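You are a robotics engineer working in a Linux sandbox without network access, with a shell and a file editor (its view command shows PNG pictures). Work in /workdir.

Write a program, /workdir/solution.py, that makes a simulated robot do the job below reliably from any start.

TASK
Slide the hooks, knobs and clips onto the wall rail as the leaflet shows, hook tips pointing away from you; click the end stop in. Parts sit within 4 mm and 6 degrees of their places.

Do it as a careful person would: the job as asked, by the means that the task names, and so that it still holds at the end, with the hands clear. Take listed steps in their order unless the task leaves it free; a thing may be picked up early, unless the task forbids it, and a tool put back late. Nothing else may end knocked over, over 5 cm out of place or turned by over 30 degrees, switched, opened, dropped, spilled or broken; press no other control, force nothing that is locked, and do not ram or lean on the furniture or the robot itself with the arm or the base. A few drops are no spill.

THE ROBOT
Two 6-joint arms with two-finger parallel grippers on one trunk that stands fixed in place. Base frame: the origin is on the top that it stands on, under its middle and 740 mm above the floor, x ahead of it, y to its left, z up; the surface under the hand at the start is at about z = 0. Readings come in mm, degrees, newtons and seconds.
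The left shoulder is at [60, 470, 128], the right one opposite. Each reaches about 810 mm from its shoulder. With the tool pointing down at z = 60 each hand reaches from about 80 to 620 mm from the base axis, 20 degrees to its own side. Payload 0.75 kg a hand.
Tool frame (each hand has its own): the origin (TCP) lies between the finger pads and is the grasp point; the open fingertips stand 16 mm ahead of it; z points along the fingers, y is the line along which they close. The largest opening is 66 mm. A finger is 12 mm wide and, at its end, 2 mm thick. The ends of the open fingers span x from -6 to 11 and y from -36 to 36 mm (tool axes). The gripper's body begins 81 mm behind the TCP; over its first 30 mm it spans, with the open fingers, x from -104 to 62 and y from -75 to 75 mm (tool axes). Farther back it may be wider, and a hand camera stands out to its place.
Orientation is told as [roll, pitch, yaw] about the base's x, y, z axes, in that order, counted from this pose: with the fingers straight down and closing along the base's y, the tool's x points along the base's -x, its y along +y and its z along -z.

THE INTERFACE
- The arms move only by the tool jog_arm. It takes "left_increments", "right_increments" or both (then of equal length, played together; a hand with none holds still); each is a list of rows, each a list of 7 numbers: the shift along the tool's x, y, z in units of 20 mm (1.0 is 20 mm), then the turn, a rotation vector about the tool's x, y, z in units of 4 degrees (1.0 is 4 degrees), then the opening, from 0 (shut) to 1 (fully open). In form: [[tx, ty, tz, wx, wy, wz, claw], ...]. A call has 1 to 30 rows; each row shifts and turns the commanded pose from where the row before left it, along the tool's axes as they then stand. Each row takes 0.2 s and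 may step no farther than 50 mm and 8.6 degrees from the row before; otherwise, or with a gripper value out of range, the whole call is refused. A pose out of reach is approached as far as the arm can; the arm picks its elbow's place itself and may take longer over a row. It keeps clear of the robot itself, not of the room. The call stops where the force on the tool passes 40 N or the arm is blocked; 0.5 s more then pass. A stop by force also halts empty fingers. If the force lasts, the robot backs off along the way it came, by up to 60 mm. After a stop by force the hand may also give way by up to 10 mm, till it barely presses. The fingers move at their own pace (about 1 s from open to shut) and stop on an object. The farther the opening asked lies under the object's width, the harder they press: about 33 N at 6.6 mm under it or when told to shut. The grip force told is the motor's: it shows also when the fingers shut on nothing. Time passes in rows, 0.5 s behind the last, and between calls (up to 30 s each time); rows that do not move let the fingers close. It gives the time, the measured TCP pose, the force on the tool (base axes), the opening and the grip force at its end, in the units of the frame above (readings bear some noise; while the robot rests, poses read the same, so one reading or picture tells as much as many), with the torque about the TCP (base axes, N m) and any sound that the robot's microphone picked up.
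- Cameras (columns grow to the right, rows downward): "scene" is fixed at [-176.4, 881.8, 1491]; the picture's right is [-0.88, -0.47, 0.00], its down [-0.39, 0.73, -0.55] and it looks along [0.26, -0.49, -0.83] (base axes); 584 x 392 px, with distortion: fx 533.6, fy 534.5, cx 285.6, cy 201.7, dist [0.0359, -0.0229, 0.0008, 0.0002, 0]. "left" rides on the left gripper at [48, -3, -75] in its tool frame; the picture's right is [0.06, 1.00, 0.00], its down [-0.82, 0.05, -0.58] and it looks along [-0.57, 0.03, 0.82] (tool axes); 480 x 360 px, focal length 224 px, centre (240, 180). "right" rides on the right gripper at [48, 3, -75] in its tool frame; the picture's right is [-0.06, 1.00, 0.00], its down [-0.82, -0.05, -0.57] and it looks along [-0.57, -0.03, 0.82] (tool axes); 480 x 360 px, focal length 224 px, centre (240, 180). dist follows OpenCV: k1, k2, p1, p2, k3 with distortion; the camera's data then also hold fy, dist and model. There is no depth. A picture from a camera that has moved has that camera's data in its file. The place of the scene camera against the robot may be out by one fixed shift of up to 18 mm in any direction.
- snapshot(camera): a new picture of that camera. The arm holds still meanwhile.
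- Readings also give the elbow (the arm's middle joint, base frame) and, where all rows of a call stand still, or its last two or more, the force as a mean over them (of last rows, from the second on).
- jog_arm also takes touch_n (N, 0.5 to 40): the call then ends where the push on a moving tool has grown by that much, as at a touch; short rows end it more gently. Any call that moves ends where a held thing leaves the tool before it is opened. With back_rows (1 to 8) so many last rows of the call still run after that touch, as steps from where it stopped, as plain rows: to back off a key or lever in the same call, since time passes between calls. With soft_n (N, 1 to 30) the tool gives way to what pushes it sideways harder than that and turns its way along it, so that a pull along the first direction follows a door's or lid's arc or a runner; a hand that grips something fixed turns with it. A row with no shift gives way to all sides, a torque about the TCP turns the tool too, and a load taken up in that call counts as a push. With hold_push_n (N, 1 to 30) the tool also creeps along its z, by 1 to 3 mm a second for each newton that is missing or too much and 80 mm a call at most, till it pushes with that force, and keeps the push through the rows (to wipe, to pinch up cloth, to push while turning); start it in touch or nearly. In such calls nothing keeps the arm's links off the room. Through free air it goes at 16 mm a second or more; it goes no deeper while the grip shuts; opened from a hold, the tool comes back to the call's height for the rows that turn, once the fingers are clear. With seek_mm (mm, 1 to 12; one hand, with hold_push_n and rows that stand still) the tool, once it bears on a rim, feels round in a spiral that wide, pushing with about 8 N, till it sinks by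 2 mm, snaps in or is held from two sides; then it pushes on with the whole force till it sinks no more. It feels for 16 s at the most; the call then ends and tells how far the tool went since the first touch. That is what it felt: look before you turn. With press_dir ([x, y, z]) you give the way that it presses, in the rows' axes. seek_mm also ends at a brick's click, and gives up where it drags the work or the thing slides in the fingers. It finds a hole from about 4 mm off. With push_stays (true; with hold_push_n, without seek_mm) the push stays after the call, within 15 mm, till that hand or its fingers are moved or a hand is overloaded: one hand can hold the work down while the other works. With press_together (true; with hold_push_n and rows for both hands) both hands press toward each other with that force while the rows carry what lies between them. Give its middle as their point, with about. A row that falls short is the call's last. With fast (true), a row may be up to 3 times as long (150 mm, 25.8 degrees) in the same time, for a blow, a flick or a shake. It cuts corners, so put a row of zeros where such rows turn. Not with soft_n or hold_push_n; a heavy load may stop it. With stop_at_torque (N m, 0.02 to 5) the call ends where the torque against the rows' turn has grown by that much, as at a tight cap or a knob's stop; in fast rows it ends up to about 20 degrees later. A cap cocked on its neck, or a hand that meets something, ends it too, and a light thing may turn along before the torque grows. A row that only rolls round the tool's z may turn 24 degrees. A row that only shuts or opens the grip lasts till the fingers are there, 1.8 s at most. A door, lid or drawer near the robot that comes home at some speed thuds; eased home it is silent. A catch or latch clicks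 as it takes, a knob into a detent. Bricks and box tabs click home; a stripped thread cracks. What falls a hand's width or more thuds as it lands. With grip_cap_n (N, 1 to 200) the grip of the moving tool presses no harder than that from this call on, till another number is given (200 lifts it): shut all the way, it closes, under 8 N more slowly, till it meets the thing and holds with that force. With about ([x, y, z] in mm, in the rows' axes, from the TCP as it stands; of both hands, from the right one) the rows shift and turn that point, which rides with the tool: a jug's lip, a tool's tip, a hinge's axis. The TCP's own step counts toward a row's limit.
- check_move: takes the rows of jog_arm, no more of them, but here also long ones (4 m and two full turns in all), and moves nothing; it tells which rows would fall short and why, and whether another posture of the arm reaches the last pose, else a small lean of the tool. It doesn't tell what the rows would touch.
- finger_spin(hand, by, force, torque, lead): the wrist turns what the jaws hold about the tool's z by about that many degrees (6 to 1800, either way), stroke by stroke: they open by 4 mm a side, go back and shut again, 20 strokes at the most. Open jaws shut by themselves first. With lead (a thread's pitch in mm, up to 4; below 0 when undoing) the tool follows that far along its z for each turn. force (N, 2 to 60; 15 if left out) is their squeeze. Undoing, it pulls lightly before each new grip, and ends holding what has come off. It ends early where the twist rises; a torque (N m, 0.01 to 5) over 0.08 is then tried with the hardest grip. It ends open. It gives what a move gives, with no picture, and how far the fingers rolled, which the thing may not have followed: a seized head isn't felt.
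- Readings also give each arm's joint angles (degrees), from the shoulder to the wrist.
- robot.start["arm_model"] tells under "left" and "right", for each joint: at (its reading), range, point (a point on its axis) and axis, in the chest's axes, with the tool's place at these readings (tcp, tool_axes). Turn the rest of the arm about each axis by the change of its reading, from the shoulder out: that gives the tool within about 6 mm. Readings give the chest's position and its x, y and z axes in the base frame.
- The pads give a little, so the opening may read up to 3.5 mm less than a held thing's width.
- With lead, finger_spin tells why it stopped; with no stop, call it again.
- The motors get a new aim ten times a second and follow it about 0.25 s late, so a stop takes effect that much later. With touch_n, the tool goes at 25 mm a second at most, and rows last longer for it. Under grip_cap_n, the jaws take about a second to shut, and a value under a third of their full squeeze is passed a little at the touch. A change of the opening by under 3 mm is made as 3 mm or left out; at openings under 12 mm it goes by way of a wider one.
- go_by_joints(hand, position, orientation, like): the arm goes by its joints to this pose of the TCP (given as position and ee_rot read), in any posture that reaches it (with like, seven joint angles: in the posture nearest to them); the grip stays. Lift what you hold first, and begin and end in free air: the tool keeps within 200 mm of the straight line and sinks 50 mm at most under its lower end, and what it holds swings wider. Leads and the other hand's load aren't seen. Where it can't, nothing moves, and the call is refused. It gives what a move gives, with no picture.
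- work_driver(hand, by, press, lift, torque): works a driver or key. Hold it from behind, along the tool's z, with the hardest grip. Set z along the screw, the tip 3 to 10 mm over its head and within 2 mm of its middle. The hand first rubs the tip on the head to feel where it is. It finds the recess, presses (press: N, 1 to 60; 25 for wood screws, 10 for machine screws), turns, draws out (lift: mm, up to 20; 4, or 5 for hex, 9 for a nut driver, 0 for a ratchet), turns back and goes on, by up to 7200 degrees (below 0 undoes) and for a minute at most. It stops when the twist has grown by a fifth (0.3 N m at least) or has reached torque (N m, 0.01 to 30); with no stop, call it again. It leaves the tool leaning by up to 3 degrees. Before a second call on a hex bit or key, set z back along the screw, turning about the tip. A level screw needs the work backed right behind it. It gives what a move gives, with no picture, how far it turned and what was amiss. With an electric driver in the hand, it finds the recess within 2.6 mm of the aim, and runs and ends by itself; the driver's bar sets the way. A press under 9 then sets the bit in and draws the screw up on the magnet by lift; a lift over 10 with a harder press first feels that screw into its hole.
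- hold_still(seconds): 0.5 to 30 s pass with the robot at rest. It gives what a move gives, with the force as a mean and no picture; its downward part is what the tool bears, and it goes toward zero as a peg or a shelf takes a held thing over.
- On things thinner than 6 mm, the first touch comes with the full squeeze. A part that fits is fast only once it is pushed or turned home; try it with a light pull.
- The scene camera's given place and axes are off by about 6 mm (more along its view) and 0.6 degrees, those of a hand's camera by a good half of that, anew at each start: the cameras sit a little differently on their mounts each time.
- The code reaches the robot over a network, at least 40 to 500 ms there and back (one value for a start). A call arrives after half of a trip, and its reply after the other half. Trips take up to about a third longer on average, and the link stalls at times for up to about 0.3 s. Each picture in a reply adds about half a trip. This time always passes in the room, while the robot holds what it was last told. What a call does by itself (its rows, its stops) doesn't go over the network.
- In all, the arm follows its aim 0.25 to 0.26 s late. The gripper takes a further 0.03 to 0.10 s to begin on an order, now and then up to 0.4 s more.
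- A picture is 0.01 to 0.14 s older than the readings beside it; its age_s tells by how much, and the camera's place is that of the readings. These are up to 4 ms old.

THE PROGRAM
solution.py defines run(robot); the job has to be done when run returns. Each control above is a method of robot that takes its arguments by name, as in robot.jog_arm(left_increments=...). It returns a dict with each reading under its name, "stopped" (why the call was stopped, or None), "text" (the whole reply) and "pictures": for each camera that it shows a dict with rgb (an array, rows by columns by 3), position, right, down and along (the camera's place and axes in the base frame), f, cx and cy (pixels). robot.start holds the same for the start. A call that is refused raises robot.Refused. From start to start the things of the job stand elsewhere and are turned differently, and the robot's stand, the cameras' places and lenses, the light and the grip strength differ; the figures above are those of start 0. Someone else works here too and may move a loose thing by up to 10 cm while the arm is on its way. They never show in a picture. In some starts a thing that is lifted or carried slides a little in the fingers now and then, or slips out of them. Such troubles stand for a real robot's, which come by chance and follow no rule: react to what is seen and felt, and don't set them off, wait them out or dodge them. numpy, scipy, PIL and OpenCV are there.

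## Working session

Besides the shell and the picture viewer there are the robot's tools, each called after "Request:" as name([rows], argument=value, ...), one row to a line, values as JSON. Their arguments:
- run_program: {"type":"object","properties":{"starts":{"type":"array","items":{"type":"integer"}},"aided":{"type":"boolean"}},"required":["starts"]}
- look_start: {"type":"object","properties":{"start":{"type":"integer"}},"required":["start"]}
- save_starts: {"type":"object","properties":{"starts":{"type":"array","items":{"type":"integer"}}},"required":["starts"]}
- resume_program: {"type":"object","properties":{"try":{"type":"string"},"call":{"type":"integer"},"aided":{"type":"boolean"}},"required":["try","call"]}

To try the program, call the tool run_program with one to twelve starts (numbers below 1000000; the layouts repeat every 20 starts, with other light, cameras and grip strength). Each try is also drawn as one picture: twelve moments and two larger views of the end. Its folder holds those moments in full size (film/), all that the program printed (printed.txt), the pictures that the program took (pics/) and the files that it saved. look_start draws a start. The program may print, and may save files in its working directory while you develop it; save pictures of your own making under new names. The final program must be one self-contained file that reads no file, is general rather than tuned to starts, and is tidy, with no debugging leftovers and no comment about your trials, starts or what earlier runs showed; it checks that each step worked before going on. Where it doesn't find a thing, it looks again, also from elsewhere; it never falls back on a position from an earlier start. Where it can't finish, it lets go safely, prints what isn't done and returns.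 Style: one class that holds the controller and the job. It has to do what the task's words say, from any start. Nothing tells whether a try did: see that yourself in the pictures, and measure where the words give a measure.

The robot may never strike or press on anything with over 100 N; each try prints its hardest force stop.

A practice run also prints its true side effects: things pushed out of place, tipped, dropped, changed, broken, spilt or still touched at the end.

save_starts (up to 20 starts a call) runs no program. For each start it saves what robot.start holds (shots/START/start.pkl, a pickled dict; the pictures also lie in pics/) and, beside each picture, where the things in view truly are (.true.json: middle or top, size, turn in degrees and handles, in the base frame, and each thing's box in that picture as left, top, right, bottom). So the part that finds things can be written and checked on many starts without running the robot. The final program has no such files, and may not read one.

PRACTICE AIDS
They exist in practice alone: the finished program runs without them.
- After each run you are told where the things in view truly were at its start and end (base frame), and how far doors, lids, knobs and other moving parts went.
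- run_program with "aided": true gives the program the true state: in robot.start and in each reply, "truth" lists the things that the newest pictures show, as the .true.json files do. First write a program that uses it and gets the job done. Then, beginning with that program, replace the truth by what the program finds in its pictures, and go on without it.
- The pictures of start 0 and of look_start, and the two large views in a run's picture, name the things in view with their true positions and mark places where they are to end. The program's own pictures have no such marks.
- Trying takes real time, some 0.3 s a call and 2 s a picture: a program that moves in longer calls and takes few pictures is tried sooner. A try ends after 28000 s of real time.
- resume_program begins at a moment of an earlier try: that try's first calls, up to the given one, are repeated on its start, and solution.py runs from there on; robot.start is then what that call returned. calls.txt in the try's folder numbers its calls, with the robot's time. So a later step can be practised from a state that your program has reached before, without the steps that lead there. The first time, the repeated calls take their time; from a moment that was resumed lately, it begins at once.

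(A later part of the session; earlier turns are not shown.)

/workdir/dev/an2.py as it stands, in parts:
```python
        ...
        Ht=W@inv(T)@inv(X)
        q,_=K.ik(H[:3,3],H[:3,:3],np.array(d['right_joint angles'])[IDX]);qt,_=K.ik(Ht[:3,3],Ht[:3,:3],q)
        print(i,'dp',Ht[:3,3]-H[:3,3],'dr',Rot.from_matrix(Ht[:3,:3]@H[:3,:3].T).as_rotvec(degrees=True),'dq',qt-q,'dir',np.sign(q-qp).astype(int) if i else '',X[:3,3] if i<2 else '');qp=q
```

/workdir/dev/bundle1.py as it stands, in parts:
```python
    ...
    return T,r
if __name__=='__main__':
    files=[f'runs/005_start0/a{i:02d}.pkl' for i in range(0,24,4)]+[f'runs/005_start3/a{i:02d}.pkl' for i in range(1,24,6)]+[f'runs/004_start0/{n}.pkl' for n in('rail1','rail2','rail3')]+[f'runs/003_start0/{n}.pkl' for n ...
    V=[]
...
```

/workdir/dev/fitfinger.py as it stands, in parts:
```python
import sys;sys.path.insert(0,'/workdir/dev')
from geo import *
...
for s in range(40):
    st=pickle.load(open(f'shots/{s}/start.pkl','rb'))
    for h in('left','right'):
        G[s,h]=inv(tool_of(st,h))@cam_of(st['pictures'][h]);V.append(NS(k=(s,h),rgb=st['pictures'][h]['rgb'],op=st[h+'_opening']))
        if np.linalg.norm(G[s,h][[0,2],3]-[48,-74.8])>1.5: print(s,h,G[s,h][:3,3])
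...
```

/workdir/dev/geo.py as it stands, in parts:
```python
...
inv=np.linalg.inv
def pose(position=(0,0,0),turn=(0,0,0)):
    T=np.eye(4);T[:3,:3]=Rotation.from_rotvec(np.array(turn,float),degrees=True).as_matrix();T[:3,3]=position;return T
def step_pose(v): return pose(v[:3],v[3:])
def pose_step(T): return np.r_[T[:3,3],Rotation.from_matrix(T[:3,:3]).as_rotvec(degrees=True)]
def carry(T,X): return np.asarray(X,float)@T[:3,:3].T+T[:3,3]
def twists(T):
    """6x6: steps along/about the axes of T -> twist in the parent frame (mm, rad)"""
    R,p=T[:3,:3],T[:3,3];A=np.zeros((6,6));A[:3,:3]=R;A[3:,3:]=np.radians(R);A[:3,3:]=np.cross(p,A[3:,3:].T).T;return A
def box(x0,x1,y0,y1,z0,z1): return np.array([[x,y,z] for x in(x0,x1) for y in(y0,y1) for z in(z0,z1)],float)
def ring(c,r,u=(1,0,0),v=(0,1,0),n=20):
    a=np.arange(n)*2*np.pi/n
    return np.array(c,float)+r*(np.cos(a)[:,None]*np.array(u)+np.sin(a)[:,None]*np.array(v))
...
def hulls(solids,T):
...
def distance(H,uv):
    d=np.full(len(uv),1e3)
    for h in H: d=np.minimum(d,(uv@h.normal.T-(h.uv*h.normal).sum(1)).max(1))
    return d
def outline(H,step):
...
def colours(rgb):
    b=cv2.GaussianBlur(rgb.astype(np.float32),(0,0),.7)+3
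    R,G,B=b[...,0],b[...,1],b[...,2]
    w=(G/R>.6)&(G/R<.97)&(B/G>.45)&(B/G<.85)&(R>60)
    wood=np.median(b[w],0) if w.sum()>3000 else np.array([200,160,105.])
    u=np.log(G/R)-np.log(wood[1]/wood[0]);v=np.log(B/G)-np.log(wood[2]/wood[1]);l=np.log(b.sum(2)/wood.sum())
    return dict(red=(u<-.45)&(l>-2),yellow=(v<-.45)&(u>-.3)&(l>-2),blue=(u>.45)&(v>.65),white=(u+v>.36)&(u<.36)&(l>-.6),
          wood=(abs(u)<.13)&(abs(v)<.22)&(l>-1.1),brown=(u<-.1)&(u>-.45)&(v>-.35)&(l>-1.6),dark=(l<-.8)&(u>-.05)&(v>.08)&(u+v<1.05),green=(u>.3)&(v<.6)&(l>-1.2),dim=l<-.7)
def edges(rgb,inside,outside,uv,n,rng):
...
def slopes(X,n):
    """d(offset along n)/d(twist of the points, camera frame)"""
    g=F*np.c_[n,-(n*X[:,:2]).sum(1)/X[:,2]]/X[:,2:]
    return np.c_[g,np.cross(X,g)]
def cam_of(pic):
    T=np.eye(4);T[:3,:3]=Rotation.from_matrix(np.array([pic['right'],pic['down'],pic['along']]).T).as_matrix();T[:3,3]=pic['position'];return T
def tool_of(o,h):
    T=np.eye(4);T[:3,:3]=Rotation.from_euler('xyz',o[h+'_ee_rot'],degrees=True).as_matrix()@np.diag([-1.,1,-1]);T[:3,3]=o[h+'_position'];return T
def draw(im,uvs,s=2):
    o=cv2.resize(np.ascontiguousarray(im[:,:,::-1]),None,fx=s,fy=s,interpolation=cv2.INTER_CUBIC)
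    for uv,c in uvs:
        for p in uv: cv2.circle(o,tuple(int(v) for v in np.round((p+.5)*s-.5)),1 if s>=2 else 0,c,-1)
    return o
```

View /workdir/z.png

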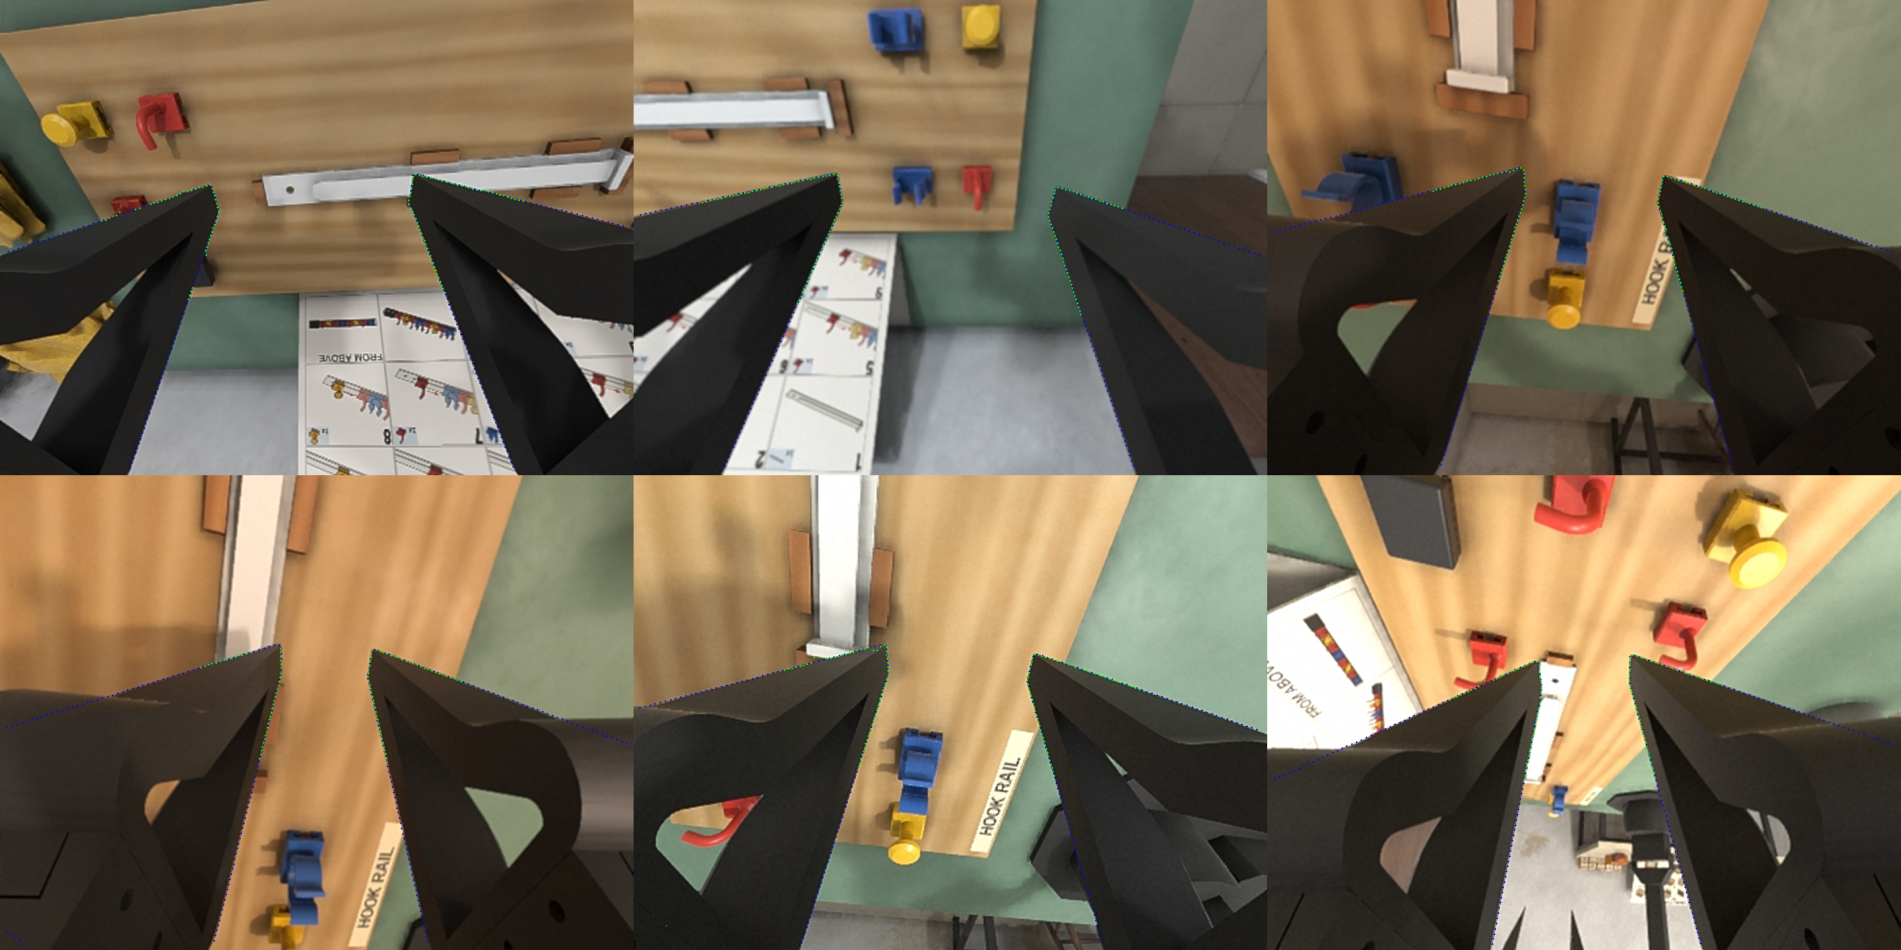

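```bash
cd /workdir; cat > dev/shapes.py <<'E'
from geo import *
DIM=dict(
 hx=-8,hr=3.5,hz=38,hb=11,ha=100,hl=14,hf=6.5,hfz=4,
 ks0=7,ks1=5.5,kz0=34,kz1=37,kz2=41,kz3=44,kr=13,kt=9,
 cw=9,cz=29,cr=15.5,ct=2.5,ca=45,cy=14,ctop=54,
 sz0=5,sr=1.5,sh=19,
 e0=-12.2,e1=-1.3,ew=12,eh=6,s0=19,s1=29,s2=7,a0=147.5,a1=191,b0=273,b1=317,c0=341,c1=355,c2=27,c3=10.5,bz=-21,wall=333,wz=19,tp=4,zh=13,hy=26,hr2=4)
def slider(length):
    slab=np.array([[s*x,y,z] for s in(-1,1) for y in(-length/2,length/2) for x,z in((15,9),(15,11),(13,13))])
    return [slab]+[box(4.8*s,15*s,-length/2,length/2,0,10) for s in(-1,1)]
def hook(d):
    a=np.radians(np.linspace(0,d['ha'],6));c=np.c_[d['hx']+d['hb']*(1-np.cos(a)),0*a,d['hz']+d['hb']*np.sin(a)]
    c=np.vstack([[d['hx'],0,13],c,c[-1]+d['hl']*np.array([np.sin(a[-1]),0,np.cos(a[-1])])]);a=np.r_[0,a,a[-1]]
    r=[ring(p,d['hr'],(np.cos(t),0,-np.sin(t)),n=12) for p,t in zip(c,a)]
    return slider(32)+[np.vstack(r[i:i+2]) for i in range(len(r)-1)]
def knob(d):
    return slider(32)+[np.vstack([ring((0,0,z),r) for z,r in p]) for p in(((13,d['ks0']),(d['kz0'],d['ks1'])),((d['kz0'],d['ks1']),(d['kz1'],d['kr']),(d['kz2'],d['kr']),(d['kz3'],d['kt'])))]
def clip(d):
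    a=np.radians(np.linspace(-90,d['ca'],6));n=np.c_[np.cos(a),np.sin(a)];c=n*d['cr']+[0,d['cz']]
    c=np.vstack([c,[d['cy'],d['ctop']]]);n=np.vstack([n,[.8,-.6]]);n[-2]=[1,0]
    sec=[np.array([[x,*(p+s*m*d['ct']/2)] for x in(-d['cw'],d['cw']) for s in(-1,1)]) for p,m in zip(c,n)]
    return slider(44)+[np.vstack(sec[i:i+2])*[1,s,1] for i in range(len(sec)-1) for s in(-1,1)]
def stop(d):
    r=d['sr']
    return [np.vstack([box(-20,20,-24+r,24-r,d['sz0'],d['sh']-r),box(-20+r,20-r,-24,24,d['sz0'],d['sh']-r),box(-20+r,20-r,-24+r,24-r,d['sz0'],d['sh'])])]+[box(s*17.5,s*20,-23,23,0,d['sz0']) for s in(-1,1)]
def rail(d): return [box(-17,17,0,340,0,d['tp']),box(-17,17,d['wall'],340,0,d['wz']),np.vstack([box(-10,10,61,335,9,d['zh']),box(-7,7,51,52,10.5,11.5)])]
def hole(d): return [ring((0,d['hy'],d['tp']),d['hr2'])]
def board(d): return [box(-155,155,-200,540,d['bz'],0)]
def blocks(d): return [box(-d['ew'],d['ew'],d['e0'],d['e1'],0,d['eh']),box(-d['c2'],d['c2'],d['c0'],d['c1'],0,d['c3'])]+[box(s*d['s0'],s*d['s1'],d[k+'0'],d[k+'1'],0,d['s2']) for s in(-1,1) for k in'ab']
def fingers(op,up=60):
    w=op/2+.1
    a=np.array([[x,w+y,16] for x in(-2.35,7.5) for y in(0,1.8)]+[[x,w+y,16-up] for x in(-2.35-up*.356,7.5+up*.208) for y in(up*.098,1.8+up*.425)])
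    return [a,a*[1,-1,1]]
def finger_mask(op):
    a=box(-30,26,op/2+8,op/2+50,-60,-36)
    return fingers(op,75)+[a,a*[1,-1,1]]
CLS=dict(hook=('red',None),knob=('yellow',None),clip=('blue',None),stop=('dark',None),rail=('white',['wood','brown']),hole=('nonwhite',['white']),board=('wood',['green']),blocks=('brown',['wood']),fingers=('dim',None))
MAKE=dict(hook=hook,knob=knob,clip=clip,stop=stop,rail=rail,hole=hole,board=board,blocks=blocks)
def masks(rgb):
    m=colours(rgb);m['nonwhite']=~m['white'];o={}
    for k,(a,b) in CLS.items():
        o[k]=(m[a].astype(np.float32),(~m[a] if b is None else np.any([m[c] for c in b],0)).astype(np.float32))
    return o
IDX=[0,1,3,4,5,6]
def make_arm(start,h):
    m=start['arm_model'][h];chest=np.array(start.get('chest position',[0,0,128.]))
    T=np.eye(4);T[:3,:3]=Rotation.from_matrix(np.array(m['tool_axes']).T).as_matrix();T[:3,3]=m['tcp']+chest
    ax=np.array(m['axis'])[IDX]
    return NS(name=h,at=np.array(m['at'])[IDX],points=np.array(m['point'])[IDX]+chest,axes=ax/np.linalg.norm(ax,axis=1)[:,None],range=np.array(m['range'])[IDX],tool=T)
def forward(arm,q):
    T=np.eye(4);J=np.zeros((6,6))
    for i in range(6):
        a=T[:3,:3]@arm.axes[i];p=carry(T,arm.points[i]);J[:,i]=np.radians([p[1]*a[2]-p[2]*a[1],p[2]*a[0]-p[0]*a[2],p[0]*a[1]-p[1]*a[0],*a])
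        Q=np.eye(4);Q[:3,:3]=cv2.Rodrigues(arm.axes[i]*np.radians(q[i]-arm.at[i]))[0];Q[:3,3]=arm.points[i]-Q[:3,:3]@arm.points[i];T=T@Q
    return T@arm.tool,J
def inverse(arm,goal,q):
    W=np.array([1,1,1,3,3,3.])
    for _ in range(50):
        T,J=forward(arm,q);e=W*pose_step(inv(T)@goal)
        if np.abs(e).max()<.005: break
        J=W[:,None]*np.linalg.solve(twists(T),J)
        d=np.linalg.solve(J.T@J+.01*np.eye(6),J.T@e)
        q=np.clip(q+d*min(1,20/np.abs(d).max()),*arm.range.T)
    return q,np.abs(e).max()
E
cat > dev/ekf1.py <<'E'
import sys;sys.path.insert(0,'/workdir/dev')
from shapes import *
import glob
np.set_printoptions(precision=2,suppress=True,linewidth=220)
LOCAL=np.array([1.5]*3+[.4]*3)
def track(s,hand,files,names=('board','blocks','rail','hole'),D=DIM,verbose=True):
    st=pickle.load(open(f'shots/{s}/start.pkl','rb'));arm=make_arm(st,hand)
    given=inv(tool_of(st,hand))@cam_of(st['pictures'][hand])
    M={k:MAKE[k](D) for k in MAKE};out=[]
    sig=np.r_[3,3,3,.1,.1,.3,[2]*6,LOCAL,2.5,2.5,4,.25,.25,.25];P=np.diag(sig**2);x=np.zeros(24);ql=None
    for f in files:
        d=pickle.load(open(f,'rb'));rgb=d['pic']['rgb'].astype(np.float32);m=masks(d['pic']['rgb'])
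        if ql is None:
            c=[t for t in d['truth'] if 'board' in t['name']][0]['centre'];jig0=pose((c[0],c[1]-170,21))
        q,_=inverse(arm,cam_of(d['pic'])@inv(given),np.array(d[hand+'_joint angles'])[IDX])
        if ql is not None:
            rho=np.exp(-np.linalg.norm(q-ql)/40);A=np.ones(24);A[12:18]=rho;x*=A;P=P*A*A[:,None];P[12:18,12:18]+=np.diag(LOCAL**2*(1-rho**2))
        ql=q;x0=x.copy();I0=inv(P);first=None
        for rng in((30,20,12,8,5,3,2,2) if not out else (14,9,5,3,2,2)):
            T,J=forward(arm,q+x[6:12]);jig=jig0@step_pose(x[:6]);T=T@step_pose(x[12:18]);mount=given@step_pose(x[18:]);C=T@mount
            if first is None: first=inv(jig)@T
            ic=inv(C);Ad=twists(ic)@np.diag([1,1,1]+[180/np.pi]*3)
            G=np.c_[twists(ic@jig),-Ad@J,-twists(inv(mount)),-twists(np.eye(4))]
            op=d[hand+'_opening'];FM=hulls(finger_mask(op),inv(mount));H=I0.copy();b=I0@(x0-x);st_={};uvs=[]
            for k in names+('fingers',):
                X,uv,N=outline(hulls(fingers(op),inv(mount)) if k=='fingers' else hulls(M[k],ic@jig),dict(board=8,hole=2).get(k,4))
                ok=carry(mount,X)[:,2]>-16 if k=='fingers' else distance(FM,uv)>3
                X,uv,N=X[ok],uv[ok],N[ok]
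                if not len(X): continue
                off,ok=edges(rgb,*m[k],uv,N,rng)
                g=slopes(X,N)@(G*(np.arange(24)>=18) if k=='fingers' else G)
                sg=max(1,rng/3);w=ok/(1+(off/max(.7,rng/3))**2)/sg**2*.3
                H+=g.T@(g*w[:,None]);b+=g.T@(w*off);st_[k]=f'{ok.sum()}/{len(ok)}:{np.median(abs(off[ok])) if ok.any() else 0:.2f}'
            x=x+np.linalg.solve(H,b)
        P=inv(H)
        T=forward(arm,q+x[6:12])[0]@step_pose(x[12:18]);jig=jig0@step_pose(x[:6]);mount=given@step_pose(x[18:])
        if verbose: print(f[-7:],'innov',pose_step(inv(first)@inv(jig)@T),'local',x[12:18],' '.join(f'{k[:3]} {v}' for k,v in st_.items()))
        out.append(NS(file=f,cam=inv(jig)@T@mount,mount=mount,op=op,q=q,truth=d['truth'],jig0=jig0,rgb=rgb,m=m))
    if verbose: print('jig',x[:6],'joints',x[6:12],'mount',x[18:])
    return out
if __name__=='__main__':
    for s,h in((0,'right'),(2,'right'),(7,'left')): track(s,h,sorted(glob.glob(f'runs/009_start{s}/{h[0]}??.pkl')))
E
time python dev/ekf1.py
```

```text
r00.pkl innov [ 0.62  2.53 -4.21 -2.57 -2.37  2.61] local [ 0.33  0.06  0.06 -0.1  -0.17  0.01] boa 33/56:0.13 blo 83/117:0.38 rai 151/152:0.19 hol 20/20:0.52 fin 103/103:0.11
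r01.pkl innov [-0.27 -0.66 -0.1  -0.14 -0.06  0.04] local [ 0.1  -0.19 -0.07 -0.1  -0.15  0.01] boa 27/66:0.20 blo 51/75:0.38 rai 125/125:0.15 hol 18/18:0.26 fin 101/103:0.09
r02.pkl innov [ 0.16 -0.7   0.19  0.12 -0.03 -0.05] local [ 0.32 -0.43  0.09 -0.02 -0.1  -0.02] boa 38/48:0.07 blo 33/48:0.31 rai 27/35:0.13 hol 4/4:0.34 fin 89/96:0.12
r03.pkl innov [ 0.48 -0.27 -0.79 -0.02  0.1  -0.06] local [ 0.37 -0.13 -0.42 -0.03  0.03 -0.04] boa 40/59:0.13 blo 32/67:0.39 rai 67/74:0.24 hol 8/9:0.36 fin 90/91:0.07
r04.pkl innov [-0.22 -0.13  0.15  0.08  0.    0.06] local [-0.   -0.1  -0.08  0.04  0.01  0.02] boa 53/98:0.18 blo 34/66:0.44 rai 57/68:0.21 hol 0/8:0.00 fin 91/103:0.09
r05.pkl innov [-0.3   0.42 -0.35  0.1  -0.13 -0.1 ] local [-0.15  0.22 -0.2   0.08 -0.11 -0.06] boa 49/71:0.13 blo 32/55:0.52 rai 56/60:0.34 hol 0/7:0.00 fin 103/103:0.07
r06.pkl innov [ 1.    1.07  0.52 -0.19 -0.12  0.17] local [ 0.52  0.52  0.12 -0.12 -0.12  0.14] boa 27/57:0.17 blo 79/109:0.34 rai 142/143:0.21 fin 95/96:0.08
r07.pkl innov [ 0.19 -0.35 -0.4  -0.08 -0.11 -0.05] local [ 0.28 -0.12 -0.26 -0.1  -0.12 -0.  ] boa 31/52:0.10 blo 23/27:0.50 rai 64/64:0.17 fin 90/91:0.11
r08.pkl innov [ 0.39 -0.82  0.46 -0.06  0.1   0.06] local [ 0.44 -0.65  0.27 -0.09  0.04  0.04] boa 53/63:0.10 blo 34/66:0.42 rai 58/62:0.45 fin 100/103:0.12
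r09.pkl innov [-0.44  1.13 -0.63  0.14 -0.14 -0.04] local [-0.19  0.54 -0.36  0.07 -0.09 -0.02] boa 36/54:0.09 blo 63/112:0.37 rai 115/116:0.81 fin 102/103:0.09
r10.pkl innov [ 0.24  0.66  0.74 -0.01 -0.1  -0.03] local [ 0.1   0.85  0.42  0.02 -0.12 -0.03] boa 31/42:0.18 blo 68/107:0.44 rai 115/116:0.42 hol 16/16:0.45 fin 96/96:0.10
r11.pkl innov [ 0.28 -0.81 -0.14 -0.12 -0.03  0.06] local [ 0.25 -0.29  0.03 -0.1  -0.07  0.04] boa 22/45:0.18 blo 62/90:0.30 rai 108/112:0.21 fin 89/91:0.09
r12.pkl innov [-0.57  0.41  0.02 -0.03 -0.03 -0.05] local [-0.35  0.18 -0.   -0.09 -0.05 -0.03] boa 41/59:0.12 blo 66/98:0.34 rai 161/163:0.21 hol 20/20:0.34 fin 103/103:0.11
r13.pkl innov [ 0.88 -0.94  0.36 -0.14  0.02 -0.02] local [ 0.6  -0.68  0.3  -0.17 -0.01 -0.03] boa 45/66:0.16 blo 49/81:0.31 rai 80/89:0.21 hol 11/11:0.43 fin 101/103:0.08
r14.pkl innov [-0.15  0.69  0.25 -0.03 -0.08 -0.03] local [ 0.1   0.32  0.3  -0.08 -0.06 -0.04] boa 18/33:0.07 blo 45/78:0.39 rai 84/87:0.42 hol 1/9:0.07 fin 87/96:0.11
r15.pkl innov [ 0.61 -0.79  0.26 -0.08  0.01  0.1 ] local [ 0.45 -0.57  0.22 -0.08 -0.    0.09] boa 29/36:0.15 blo 50/71:0.49 rai 71/72:1.11 fin 87/91:0.15
r16.pkl innov [ 0.34 -0.   -0.48  0.05  0.02 -0.06] local [ 0.39 -0.12 -0.37  0.03  0.01 -0.03] boa 40/53:0.11 blo 48/85:0.31 rai 98/101:0.24 hol 11/11:0.16 fin 103/103:0.09
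r17.pkl innov [-0.65 -0.01  0.2  -0.16 -0.02  0.05] local [-0.39 -0.06  0.   -0.13 -0.01  0.03] boa 33/64:0.19 blo 56/79:0.37 rai 130/130:0.17 hol 22/22:0.33 fin 103/103:0.08
r18.pkl innov [ 0.36  0.5   0.01  0.1  -0.06 -0.13] local [ 0.18  0.38 -0.03  0.05 -0.06 -0.11] boa 34/46:0.10 blo 33/64:0.28 rai 64/69:0.27 hol 0/8:0.00 fin 92/96:0.12
r19.pkl innov [ 0.54 -1.01  0.16 -0.15 -0.01  0.04] local [ 0.49 -0.84  0.12 -0.13 -0.01  0.02] boa 31/46:0.21 blo 51/84:0.73 rai 86/91:0.31 hol 10/10:0.06 fin 89/91:0.10
r20.pkl innov [-0.04  0.4   0.15 -0.12 -0.01  0.  ] local [ 0.22 -0.06  0.21 -0.18 -0.02  0.01] boa 37/55:0.14 blo 64/99:0.38 rai 146/147:0.19 hol 19/19:0.51 fin 103/103:0.08
r21.pkl innov [ 0.14  0.45 -0.46  0.16 -0.03 -0.07] local [ 0.19  0.37 -0.35  0.09 -0.03 -0.06] boa 44/66:0.11 blo 38/66:0.30 rai 68/70:0.45 hol 0/8:0.00 fin 103/103:0.07
r22.pkl innov [ 0.36 -0.01  0.48  0.01  0.09 -0.01] local [ 0.37  0.11  0.29  0.03  0.07 -0.03] boa 27/61:0.11 blo 10/23:0.56 rai 21/21:0.38 fin 89/96:0.10
r23.pkl innov [ 0.18  0.   -0.45  0.05 -0.01 -0.02] local [ 0.33  0.04 -0.28  0.05  0.02 -0.03] boa 42/57:0.07 blo 18/34:0.40 rai 33/37:0.20 hol 0/1:0.00 fin 89/91:0.13
jig [ 2.1   3.65 -0.35 -0.04 -0.05 -0.04] joints [-1.1  -0.38  0.25  3.6  -0.75  0.38] mount [ 4.91 -0.36  8.29 -0.08  0.18 -0.37]
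r00.pkl innov [ 0.41  6.11 -4.75 -0.48 -2.13 -4.25] local [ 0.63  0.02  0.13 -0.07 -0.26 -0.17] boa 5/62:0.83 blo 56/94:0.28 rai 95/109:0.36 hol 14/14:0.66 fin 94/94:0.12
r01.pkl innov [ 0.83 -3.    0.73 -1.69 -0.78 -0.13] local [ 0.74 -0.1   0.08 -0.2  -0.32 -0.26] boa 20/71:0.11 blo 62/86:0.40 rai 104/106:0.25 hol 13/13:0.55 fin 94/94:0.12
r02.pkl innov [ 0.04 -0.06  0.16 -0.11 -0.2  -0.08] local [ 0.52 -0.07  0.06 -0.14 -0.32 -0.21] boa 28/50:0.11 blo 22/49:0.66 rai 53/55:0.19 fin 86/86:0.15
r03.pkl innov [-0.22 -1.84 -2.53 -0.04 -0.39 -0.08] local [ 0.18 -0.4  -0.85  0.05 -0.17 -0.09] boa 31/60:0.16 blo 13/37:0.36 rai 29/33:0.19 hol 0/7:0.00 fin 82/82:0.17
r04.pkl innov [ 0.71  1.24  0.03 -0.26 -0.13 -0.15] local [ 0.51  0.23 -0.39 -0.12 -0.09 -0.14] boa 22/75:0.19 blo 27/57:0.37 rai 50/56:0.28 hol 0/7:0.00 fin 72/94:0.09
r05.pkl innov [-0.73  0.18 -0.37  0.07 -0.06 -0.13] local [-0.17  0.21 -0.23 -0.   -0.1  -0.13] boa 45/100:0.20 blo 17/46:0.36 rai 50/50:0.30 hol 0/6:0.00 fin 94/94:0.15
r06.pkl innov [ 1.28  0.43  1.3  -0.12 -0.19 -0.14] local [ 0.63  0.18  0.48 -0.03 -0.15 -0.07] boa 9/61:0.23 blo 53/105:0.38 rai 152/154:0.19 hol 18/18:0.11 fin 86/86:0.10
r07.pkl innov [ 0.91 -0.54 -0.54 -0.17 -0.04 -0.06] local [ 0.87 -0.29 -0.27 -0.14 -0.07 -0.08] boa 14/55:0.27 blo 30/51:0.28 rai 99/101:0.22 hol 16/16:0.22 fin 81/82:0.14
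r08.pkl innov [ 0.19 -0.28  0.67  0.01 -0.06  0.01] local [ 0.44 -0.29  0.43 -0.04 -0.07 -0.03] boa 27/67:0.13 blo 33/57:0.42 rai 61/61:0.23 hol 0/7:0.00 fin 94/94:0.14
r09.pkl innov [ 0.02  0.62 -0.42  0.01 -0.03  0.01] local [ 0.17  0.3  -0.13 -0.01 -0.04  0.02] boa 0/59:0.00 blo 39/72:0.37 rai 108/108:0.20 fin 90/94:0.13
r10.pkl innov [ 0.48  0.45  0.31 -0.03 -0.02 -0.04] local [ 0.48  0.51  0.19 -0.04 -0.02 -0.02] boa 16/46:0.19 blo 54/89:0.36 rai 76/76:0.31 fin 86/86:0.13
r11.pkl innov [ 0.25 -0.49  0.97  0.07 -0.07 -0.03] local [ 0.34 -0.18  0.79  0.04 -0.07 -0.03] boa 6/49:0.20 blo 50/75:0.32 rai 119/121:0.17 hol 20/20:0.20 fin 80/82:0.12
r12.pkl innov [ 0.14  0.05  0.41 -0.03 -0.09 -0.08] local [ 0.3  -0.07  0.8   0.01 -0.11 -0.08] boa 6/58:0.11 blo 51/94:0.38 rai 106/108:0.24 hol 15/15:0.43 fin 92/94:0.12
r13.pkl innov [ 0.14 -0.25  0.02  0.02  0.   -0.06] local [ 0.28 -0.23  0.41  0.03 -0.05 -0.09] boa 24/67:0.12 blo 36/71:0.61 rai 64/72:0.21 hol 1/9:0.81 fin 91/94:0.08
r14.pkl innov [-0.09  0.59 -0.01 -0.13  0.   -0.06] local [ 0.05  0.4   0.13 -0.09 -0.   -0.08] boa 34/74:0.19 blo 26/65:0.35 rai 64/69:0.17 hol 0/8:0.00 fin 86/86:0.10
r15.pkl innov [ 0.32 -1.4  -0.71 -0.07  0.06 -0.08] local [ 0.22 -1.   -0.54 -0.07  0.06 -0.08] boa 3/42:0.10 blo 28/42:0.43 rai 78/78:0.69 fin 81/82:0.24
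r16.pkl innov [-0.34  0.21 -0.64 -0.05  0.03 -0.03] local [-0.25 -0.01 -0.64 -0.06  0.04 -0.04] boa 28/52:0.25 blo 48/79:0.41 rai 79/85:0.26 hol 4/9:0.55 fin 94/94:0.08
r17.pkl innov [ 0.2   0.02  0.5  -0.02 -0.08  0.01] local [ 0.06  0.01  0.11 -0.05 -0.06 -0.01] boa 18/67:0.17 blo 60/90:0.32 rai 114/115:0.26 hol 14/14:0.31 fin 94/94:0.08
r18.pkl innov [-0.01  0.84  0.06  0.    0.06 -0.11] local [-0.02  0.65  0.03 -0.02  0.03 -0.1 ] boa 27/73:0.23 blo 20/54:0.38 rai 52/55:0.24 hol 0/7:0.00 fin 82/86:0.11
r19.pkl innov [ 0.42 -0.66  0.38  0.02 -0.13 -0.04] local [ 0.37 -0.48  0.31  0.03 -0.12 -0.04] boa 20/49:0.14 blo 45/72:0.57 rai 82/83:0.22 hol 11/11:0.47 fin 79/82:0.12
r20.pkl innov [-0.2   0.2   0.67 -0.04  0.   -0.04] local [ 0.02 -0.07  0.77 -0.03 -0.06 -0.06] boa 12/57:0.26 blo 44/90:0.34 rai 96/105:0.25 hol 14/14:0.34 fin 93/94:0.10
r21.pkl innov [-0.35  0.56 -0.68  0.08  0.01 -0.04] local [-0.28  0.45 -0.36  0.06 -0.01 -0.05] boa 57/111:0.26 blo 29/57:0.41 rai 55/57:0.25 hol 0/7:0.00 fin 94/94:0.10
r22.pkl innov [ 0.3  -0.17  0.19 -0.01  0.06  0.05] local [0.15 0.03 0.04 0.01 0.05 0.02] boa 22/85:0.21 blo 16/45:0.53 rai 38/41:0.31 hol 0/6:0.00 fin 81/86:0.09
r23.pkl innov [-0.18  0.11 -0.1   0.07 -0.   -0.05] local [-0.1   0.09 -0.08  0.07  0.02 -0.04] boa 37/105:0.15 blo 28/60:0.37 rai 55/59:0.30 hol 0/7:0.00 fin 67/82:0.12
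jig [ 2.37  4.01  0.07 -0.02 -0.01 -0.01] joints [-1.31 -0.29  0.08  4.14 -0.6  -6.96] mount [-0.14 -1.74  0.88 -0.05 -0.06  0.32]
l00.pkl innov [-0.15  1.29 -1.61 -0.95  1.98  3.63] local [-0.54 -0.13 -0.01 -0.1   0.31  0.19] boa 44/53:0.12 blo 83/100:0.70 rai 70/70:0.34 fin 102/103:0.15
l01.pkl innov [ 0.37 -1.26  0.7   0.08 -0.09  0.37] local [ 0.12 -0.36  0.23 -0.02  0.13  0.2 ] boa 21/28:0.17 blo 169/197:0.37 rai 138/152:0.33 fin 93/104:0.15
l02.pkl innov [0.3  0.72 0.34 0.05 0.01 0.26] local [0.28 0.23 0.29 0.03 0.02 0.23] boa 29/40:0.11 blo 71/98:1.02 rai 55/55:0.41 fin 90/97:0.19
l03.pkl innov [-0.29 -0.79 -0.02 -0.11  0.05  0.06] local [-0.02 -0.31  0.14 -0.04  0.05  0.16] boa 13/22:0.15 blo 98/109:0.36 rai 92/92:0.27 fin 83/91:0.21
l04.pkl innov [ 0.08 -0.28  0.08 -0.1  -0.02  0.05] local [ 0.04 -0.39  0.1  -0.09  0.03  0.15] boa 44/75:0.14 blo 88/111:0.30 rai 105/105:0.33 fin 104/104:0.12
l05.pkl innov [ 0.7  -0.29  0.01  0.02 -0.02  0.03] local [ 0.56 -0.38  0.12 -0.04  0.01  0.09] boa 17/43:0.10 blo 138/160:0.40 rai 158/161:0.34 fin 101/104:0.12
l06.pkl innov [ 1.18 -2.07 -1.51 -0.08  0.21 -0.07] local [ 0.78 -1.47 -0.69 -0.13  0.18 -0.05] boa 21/46:0.13 blo 55/155:0.69 rai 127/130:0.43 fin 89/96:0.26
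l07.pkl innov [ 0.4  -0.94 -0.48 -0.21  0.2   0.12] local [ 0.53 -1.15 -0.58 -0.19  0.21  0.08] boa 0/19:0.00 blo 32/84:0.73 rai 79/90:0.61 fin 87/91:0.19
l08.pkl innov [-2.24  1.26  0.82 -0.01  0.13  0.22] local [-1.55  0.63  0.49 -0.09  0.2   0.2 ] boa 29/50:0.30 blo 55/77:0.25 rai 56/57:0.48 fin 77/104:0.12
l09.pkl innov [ 0.44 -0.8  -0.34 -0.11  0.13 -0.16] local [-0.19 -0.4  -0.15 -0.12  0.19 -0.07] boa 26/54:0.15 blo 39/106:0.94 rai 56/61:0.49 fin 82/104:0.15
l10.pkl innov [ 0.21  0.35  0.44  0.03 -0.06 -0.04] local [ 0.02  0.05  0.27 -0.04  0.08 -0.08] boa 26/53:0.12 blo 35/122:0.85 rai 72/96:0.26 fin 59/97:0.19
l11.pkl innov [ 0.6   0.91  0.28  0.05 -0.14  0.13] local [ 0.5   0.77  0.33  0.02 -0.09  0.07] boa 33/40:0.09 blo 87/110:0.34 rai 104/110:0.40 fin 81/91:0.21
l12.pkl innov [ 0.03  0.28 -0.09 -0.01  0.03  0.1 ] local [ 0.27  0.6   0.08  0.   -0.01  0.12] boa 32/55:0.09 blo 93/115:0.56 rai 62/62:0.39 fin 103/104:0.16
l13.pkl innov [-0.09  0.03 -0.62 -0.01  0.07  0.02] local [ 0.12  0.46 -0.5  -0.02  0.06  0.1 ] boa 36/65:0.10 blo 94/127:0.22 rai 66/67:0.32 fin 95/104:0.14
l14.pkl innov [ 0.23  0.28 -0.06 -0.07  0.02 -0.  ] local [ 0.21  0.38 -0.24 -0.06  0.05  0.04] boa 34/38:0.11 fin 97/97:0.23
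l15.pkl innov [ 0.73  0.71  1.32  0.04 -0.21  0.04] local [ 0.62  0.68  1.01  0.02 -0.16  0.04] boa 14/19:0.49 blo 67/90:0.38 rai 113/116:0.22 fin 89/91:0.14
l16.pkl innov [-0.01 -0.36 -0.12  0.01  0.07  0.08] local [ 0.14 -0.08  0.14  0.01  0.02  0.07] boa 55/61:0.10 fin 103/104:0.14
l17.pkl innov [ 0.43  1.09  1.02  0.1  -0.21  0.1 ] local [ 0.34  0.89  0.88  0.1  -0.19  0.1 ] boa 35/45:0.36 blo 90/142:0.42 rai 119/122:0.72 fin 99/104:0.12
l18.pkl innov [ 0.33 -0.19 -0.   -0.06 -0.07 -0.03] local [ 0.44  0.22  0.37 -0.01 -0.14  0.01] boa 22/41:0.05 blo 120/141:0.33 rai 160/162:0.34 fin 96/97:0.20
l19.pkl innov [ 0.16 -0.1   1.62 -0.26 -0.18 -0.09] local [ 0.19 -0.13  1.2  -0.19 -0.18 -0.09] boa 27/36:0.15 blo 14/45:0.64 rai 105/110:0.21 fin 89/91:0.17
l20.pkl innov [ 0.76  0.78  0.48  0.05 -0.25  0.11] local [ 0.69  0.67  0.69 -0.01 -0.27  0.08] boa 29/46:0.24 blo 125/149:0.46 rai 148/149:0.31 fin 105/105:0.10
l21.pkl innov [ 0.46  0.26 -0.47  0.01  0.08  0.02] local [ 0.54  0.34 -0.25  0.01  0.01  0.03] boa 44/48:0.08 fin 95/104:0.12
l22.pkl innov [-0.29 -0.17  0.24  0.03  0.11  0.12] local [-0.07 -0.05  0.17  0.03  0.09  0.11] boa 31/41:0.13 blo 24/24:0.22 fin 63/97:0.20
l23.pkl innov [-1.11 -0.52 -0.3  -0.24  0.11 -0.09] local [-1.03 -0.45 -0.19 -0.19  0.14 -0.02] boa 29/45:0.24 blo 39/101:0.42 rai 59/68:0.34 fin 82/91:0.12
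jig [-0.81 -0.44 -0.26  0.01  0.04  0.08] joints [-0.84 -0.04  0.06  2.06  0.65 -5.56] mount [ 0.39 -1.79  8.11  0.44  0.09 -0.35]
real	0m3.671s
user	0m3.258s
sys	0m0.524s
```

```bash
cd /workdir; sed -i "s/board=('wood',\['green'\])/board=('wood',['green','white'])/" dev/shapes.py; cat > dev/fitparts.py <<'E'
import sys;sys.path.insert(0,'/workdir/dev')
from ekf1 import *
from scipy.optimize import least_squares
from scipy.sparse import lil_matrix
V=[]
extra={(0,'right'):[f'runs/004_start0/{n}.pkl' for n in'hook2 hook3 knob2 stop1 stop3 hook4 hook1 knob1 stop2'.split()]+['runs/007_start0/h1.pkl'],(0,'left'):[f'runs/003_start0/{n}.pkl' for n in'end1 clip3 clip4 clip0 clip1 clip2 end2'.split()]}
for s in(0,2,7):
    for h in('right','left'):
        fs=sorted(glob.glob(f'runs/009_start{s}/{h[0]}??.pkl'));o=track(s,h,fs+extra.get((s,h),[]),verbose=False)
        for i,v in enumerate(o): v.loose=i>=24
        V+=o[2:24:2]+o[24:]
KIND={'sliding hook':'hook','sliding knob':'knob','broom clip':'clip','end stop':'stop'}
for v in V:
    v.things=[(k,np.eye(4)) for k in('rail','hole','board','blocks')]
    for t in v.truth:
        if t['name'] in KIND:
            k=KIND[t['name']];c=np.array(t['centre'],float)-v.jig0[:3,3];c[2]=0
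            if k=='hook': c[0]-=2
            if abs(c[0]-67)<3 or abs(c[0]-66)<1: continue
            if np.linalg.norm(c-v.cam[:3,3])<330: v.things.append((k,pose(c)))
    v.FM=hulls(finger_mask(v.op),inv(v.mount))
D=dict(DIM);keys=[k for k in D if k not in('hf','hfz')];x0=np.array([D[k] for k in keys],float);n=len(keys);x=np.r_[x0,np.zeros(6*len(V))]
def models(x): d=dict(zip(keys,x));return {k:MAKE[k](d) for k in MAKE}
def view(x,i): return inv(V[i].cam@step_pose(x[n+6*i:n+6*i+6]))
def rv(v,M,ic,only=None): return [distance(hulls(M[k],ic@T),uv) if only is None or k==only[0] else only[1][j] for j,((k,T),uv) in enumerate(zip(v.things,v.uv))]
own={k:m for m,ks in dict(hook='hx hr hz hb ha hl',knob='ks0 ks1 kz0 kz1 kz2 kz3 kr kt',clip='cw cz cr ct ca cy ctop',stop='sz0 sr sh',blocks='e0 e1 ew eh s0 s1 s2 a0 a1 b0 b1 c0 c1 c2 c3',board='bz',rail='wall wz tp zh',hole='hy hr2').items() for k in ks.split()}
for rng in(10,8,6,4,3,2,2):
    M=models(x)
    for i,v in enumerate(V):
        v.uv=[]
        for k,T in v.things:
            X,uv,N=outline(hulls(M[k],view(x,i)@T),dict(board=8,hole=2).get(k,3));ok=distance(v.FM,uv)>3;uv,N=uv[ok],N[ok]
            if not len(uv): v.uv.append(uv);continue
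            off,ok=edges(v.rgb,*v.m[k],uv,N,rng);v.uv.append((uv+off[:,None]*N)[ok])
    for it in range(2):
        M=models(x);Ms=[]
        for j in range(n): y=x.copy();y[j]+=.05;Ms.append(models(y))
        H=np.zeros((len(x),len(x)));b=np.zeros(len(x));R={}
        for i,v in enumerate(V):
            r0=rv(v,M,view(x,i));r=np.concatenate(r0);J=np.zeros((len(r),n+6))
            for (k,_),a in zip(v.things,r0): R.setdefault(k,[]).extend(a)
            for j in range(n): J[:,j]=(np.concatenate(rv(v,Ms[j],view(x,i),(own[keys[j]],r0)))-r)/.05
            for j in range(6): y=x.copy();y[n+6*i+j]+=.02;J[:,n+j]=(np.concatenate(rv(v,M,view(y,i)))-r)/.02
            w=1/(1+(r/max(.5,rng/4))**2)*(abs(J).max(1)<30)*(abs(r)<20);ix=np.r_[:n,n+6*i:n+6*i+6]
            H[np.ix_(ix,ix)]+=J.T@(J*w[:,None]);b[ix]-=J.T@(w*r)
        pw=np.r_[np.full(n,.3),np.concatenate([1/np.array([3]*3+[1]*3 if v.loose else [.7]*3+[.15]*3)**2 for v in V])]
        x+=np.linalg.solve(H+np.diag(pw)+np.eye(len(x)),b-pw*(x-np.r_[x0,np.zeros(6*len(V))]))
    print(rng,{k:(len(a),round(float(np.median(a)),2),round(float(np.median(np.abs(a))),2)) for k,a in R.items()})
print({k:round(float(a),1) for k,a in zip(keys,x)})
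M=models(x);ims=[]
for i,v in enumerate(V):
    if v.loose and any(k in v.file for k in('hook1','hook2','knob1','knob2','stop1','stop2','stop3','clip2','clip3')):
        im=draw(v.rgb.astype(np.uint8),[(outline(hulls(M[k],view(x,i)@T),3)[1],(255,255,255)) for k,T in v.things]+[(uv,(0,255,0)) for uv in v.uv],3)
        ims.append(im[60:660,400:1040])
cv2.imwrite('z.png',np.vstack([np.hstack(ims[r*3:r*3+3]) for r in range(3)]))
E
time python dev/fitparts.py
```

```text
10 {'rail': (8016, 0.05, 0.32), 'hole': (229, 0.11, 0.5), 'board': (3296, -0.22, 0.31), 'blocks': (5776, -0.05, 0.55), 'hook': (6398, -0.25, 0.43), 'knob': (2363, -0.15, 0.42), 'stop': (1272, -0.67, 0.81), 'clip': (3749, -0.81, 1.02)}
8 {'rail': (7987, 0.07, 0.33), 'hole': (208, 0.08, 0.52), 'board': (3271, -0.24, 0.33), 'blocks': (5621, 0.0, 0.57), 'hook': (6355, -0.23, 0.36), 'knob': (2341, -0.16, 0.39), 'stop': (1231, -0.54, 0.67), 'clip': (3711, -0.74, 0.91)}
6 {'rail': (7980, 0.06, 0.33), 'hole': (205, 0.06, 0.47), 'board': (3241, -0.21, 0.3), 'blocks': (5562, 0.0, 0.53), 'hook': (6301, -0.23, 0.34), 'knob': (2313, -0.14, 0.38), 'stop': (1228, -0.32, 0.51), 'clip': (3683, -0.67, 0.85)}
4 {'rail': (7936, 0.04, 0.31), 'hole': (203, 0.03, 0.46), 'board': (3257, -0.17, 0.26), 'blocks': (5472, -0.0, 0.48), 'hook': (6244, -0.22, 0.32), 'knob': (2296, -0.15, 0.37), 'stop': (1149, -0.15, 0.36), 'clip': (3525, -0.59, 0.77)}
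3 {'rail': (7924, 0.03, 0.3), 'hole': (203, 0.01, 0.44), 'board': (3220, -0.14, 0.22), 'blocks': (5440, -0.01, 0.45), 'hook': (6196, -0.21, 0.31), 'knob': (2289, -0.14, 0.37), 'stop': (1218, -0.09, 0.32), 'clip': (3334, -0.49, 0.67)}
2 {'rail': (7758, 0.03, 0.28), 'hole': (201, -0.01, 0.42), 'board': (3237, -0.12, 0.2), 'blocks': (5263, 0.0, 0.4), 'hook': (6109, -0.2, 0.3), 'knob': (2250, -0.13, 0.36), 'stop': (1259, -0.06, 0.27), 'clip': (3028, -0.37, 0.55)}
2 {'rail': (7754, 0.02, 0.28), 'hole': (200, -0.03, 0.43), 'board': (3219, -0.1, 0.18), 'blocks': (5260, -0.01, 0.39), 'hook': (6103, -0.2, 0.3), 'knob': (2255, -0.15, 0.37), 'stop': (1262, -0.06, 0.27), 'clip': (2992, -0.33, 0.53)}
{'hx': -6.9, 'hr': 3.8, 'hz': 36.2, 'hb': 11.8, 'ha': 103.1, 'hl': 11.8, 'ks0': 6.8, 'ks1': 5.3, 'kz0': 33.7, 'kz1': 37.3, 'kz2': 41.0, 'kz3': 42.2, 'kr': 13.0, 'kt': 12.0, 'cw': 9.6, 'cz': 31.4, 'cr': 15.2, 'ct': 1.2, 'ca': 53.6, 'cy': 13.9, 'ctop': 53.0, 'sz0': 16.2, 'sr': 1.9, 'sh': 18.4, 'e0': -12.0, 'e1': -1.8, 'ew': 11.9, 'eh': 6.1, 's0': 19.4, 's1': 28.9, 's2': 6.5, 'a0': 147.8, 'a1': 191.4, 'b0': 273.1, 'b1': 316.9, 'c0': 342.2, 'c1': 354.1, 'c2': 26.6, 'c3': 11.3, 'bz': -21.3, 'wall': 332.7, 'wz': 18.8, 'tp': 3.9, 'zh': 12.8, 'hy': 25.9, 'hr2': 3.9}
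real	0m44.225s
user	1m14.230s
sys	0m1.359s
```

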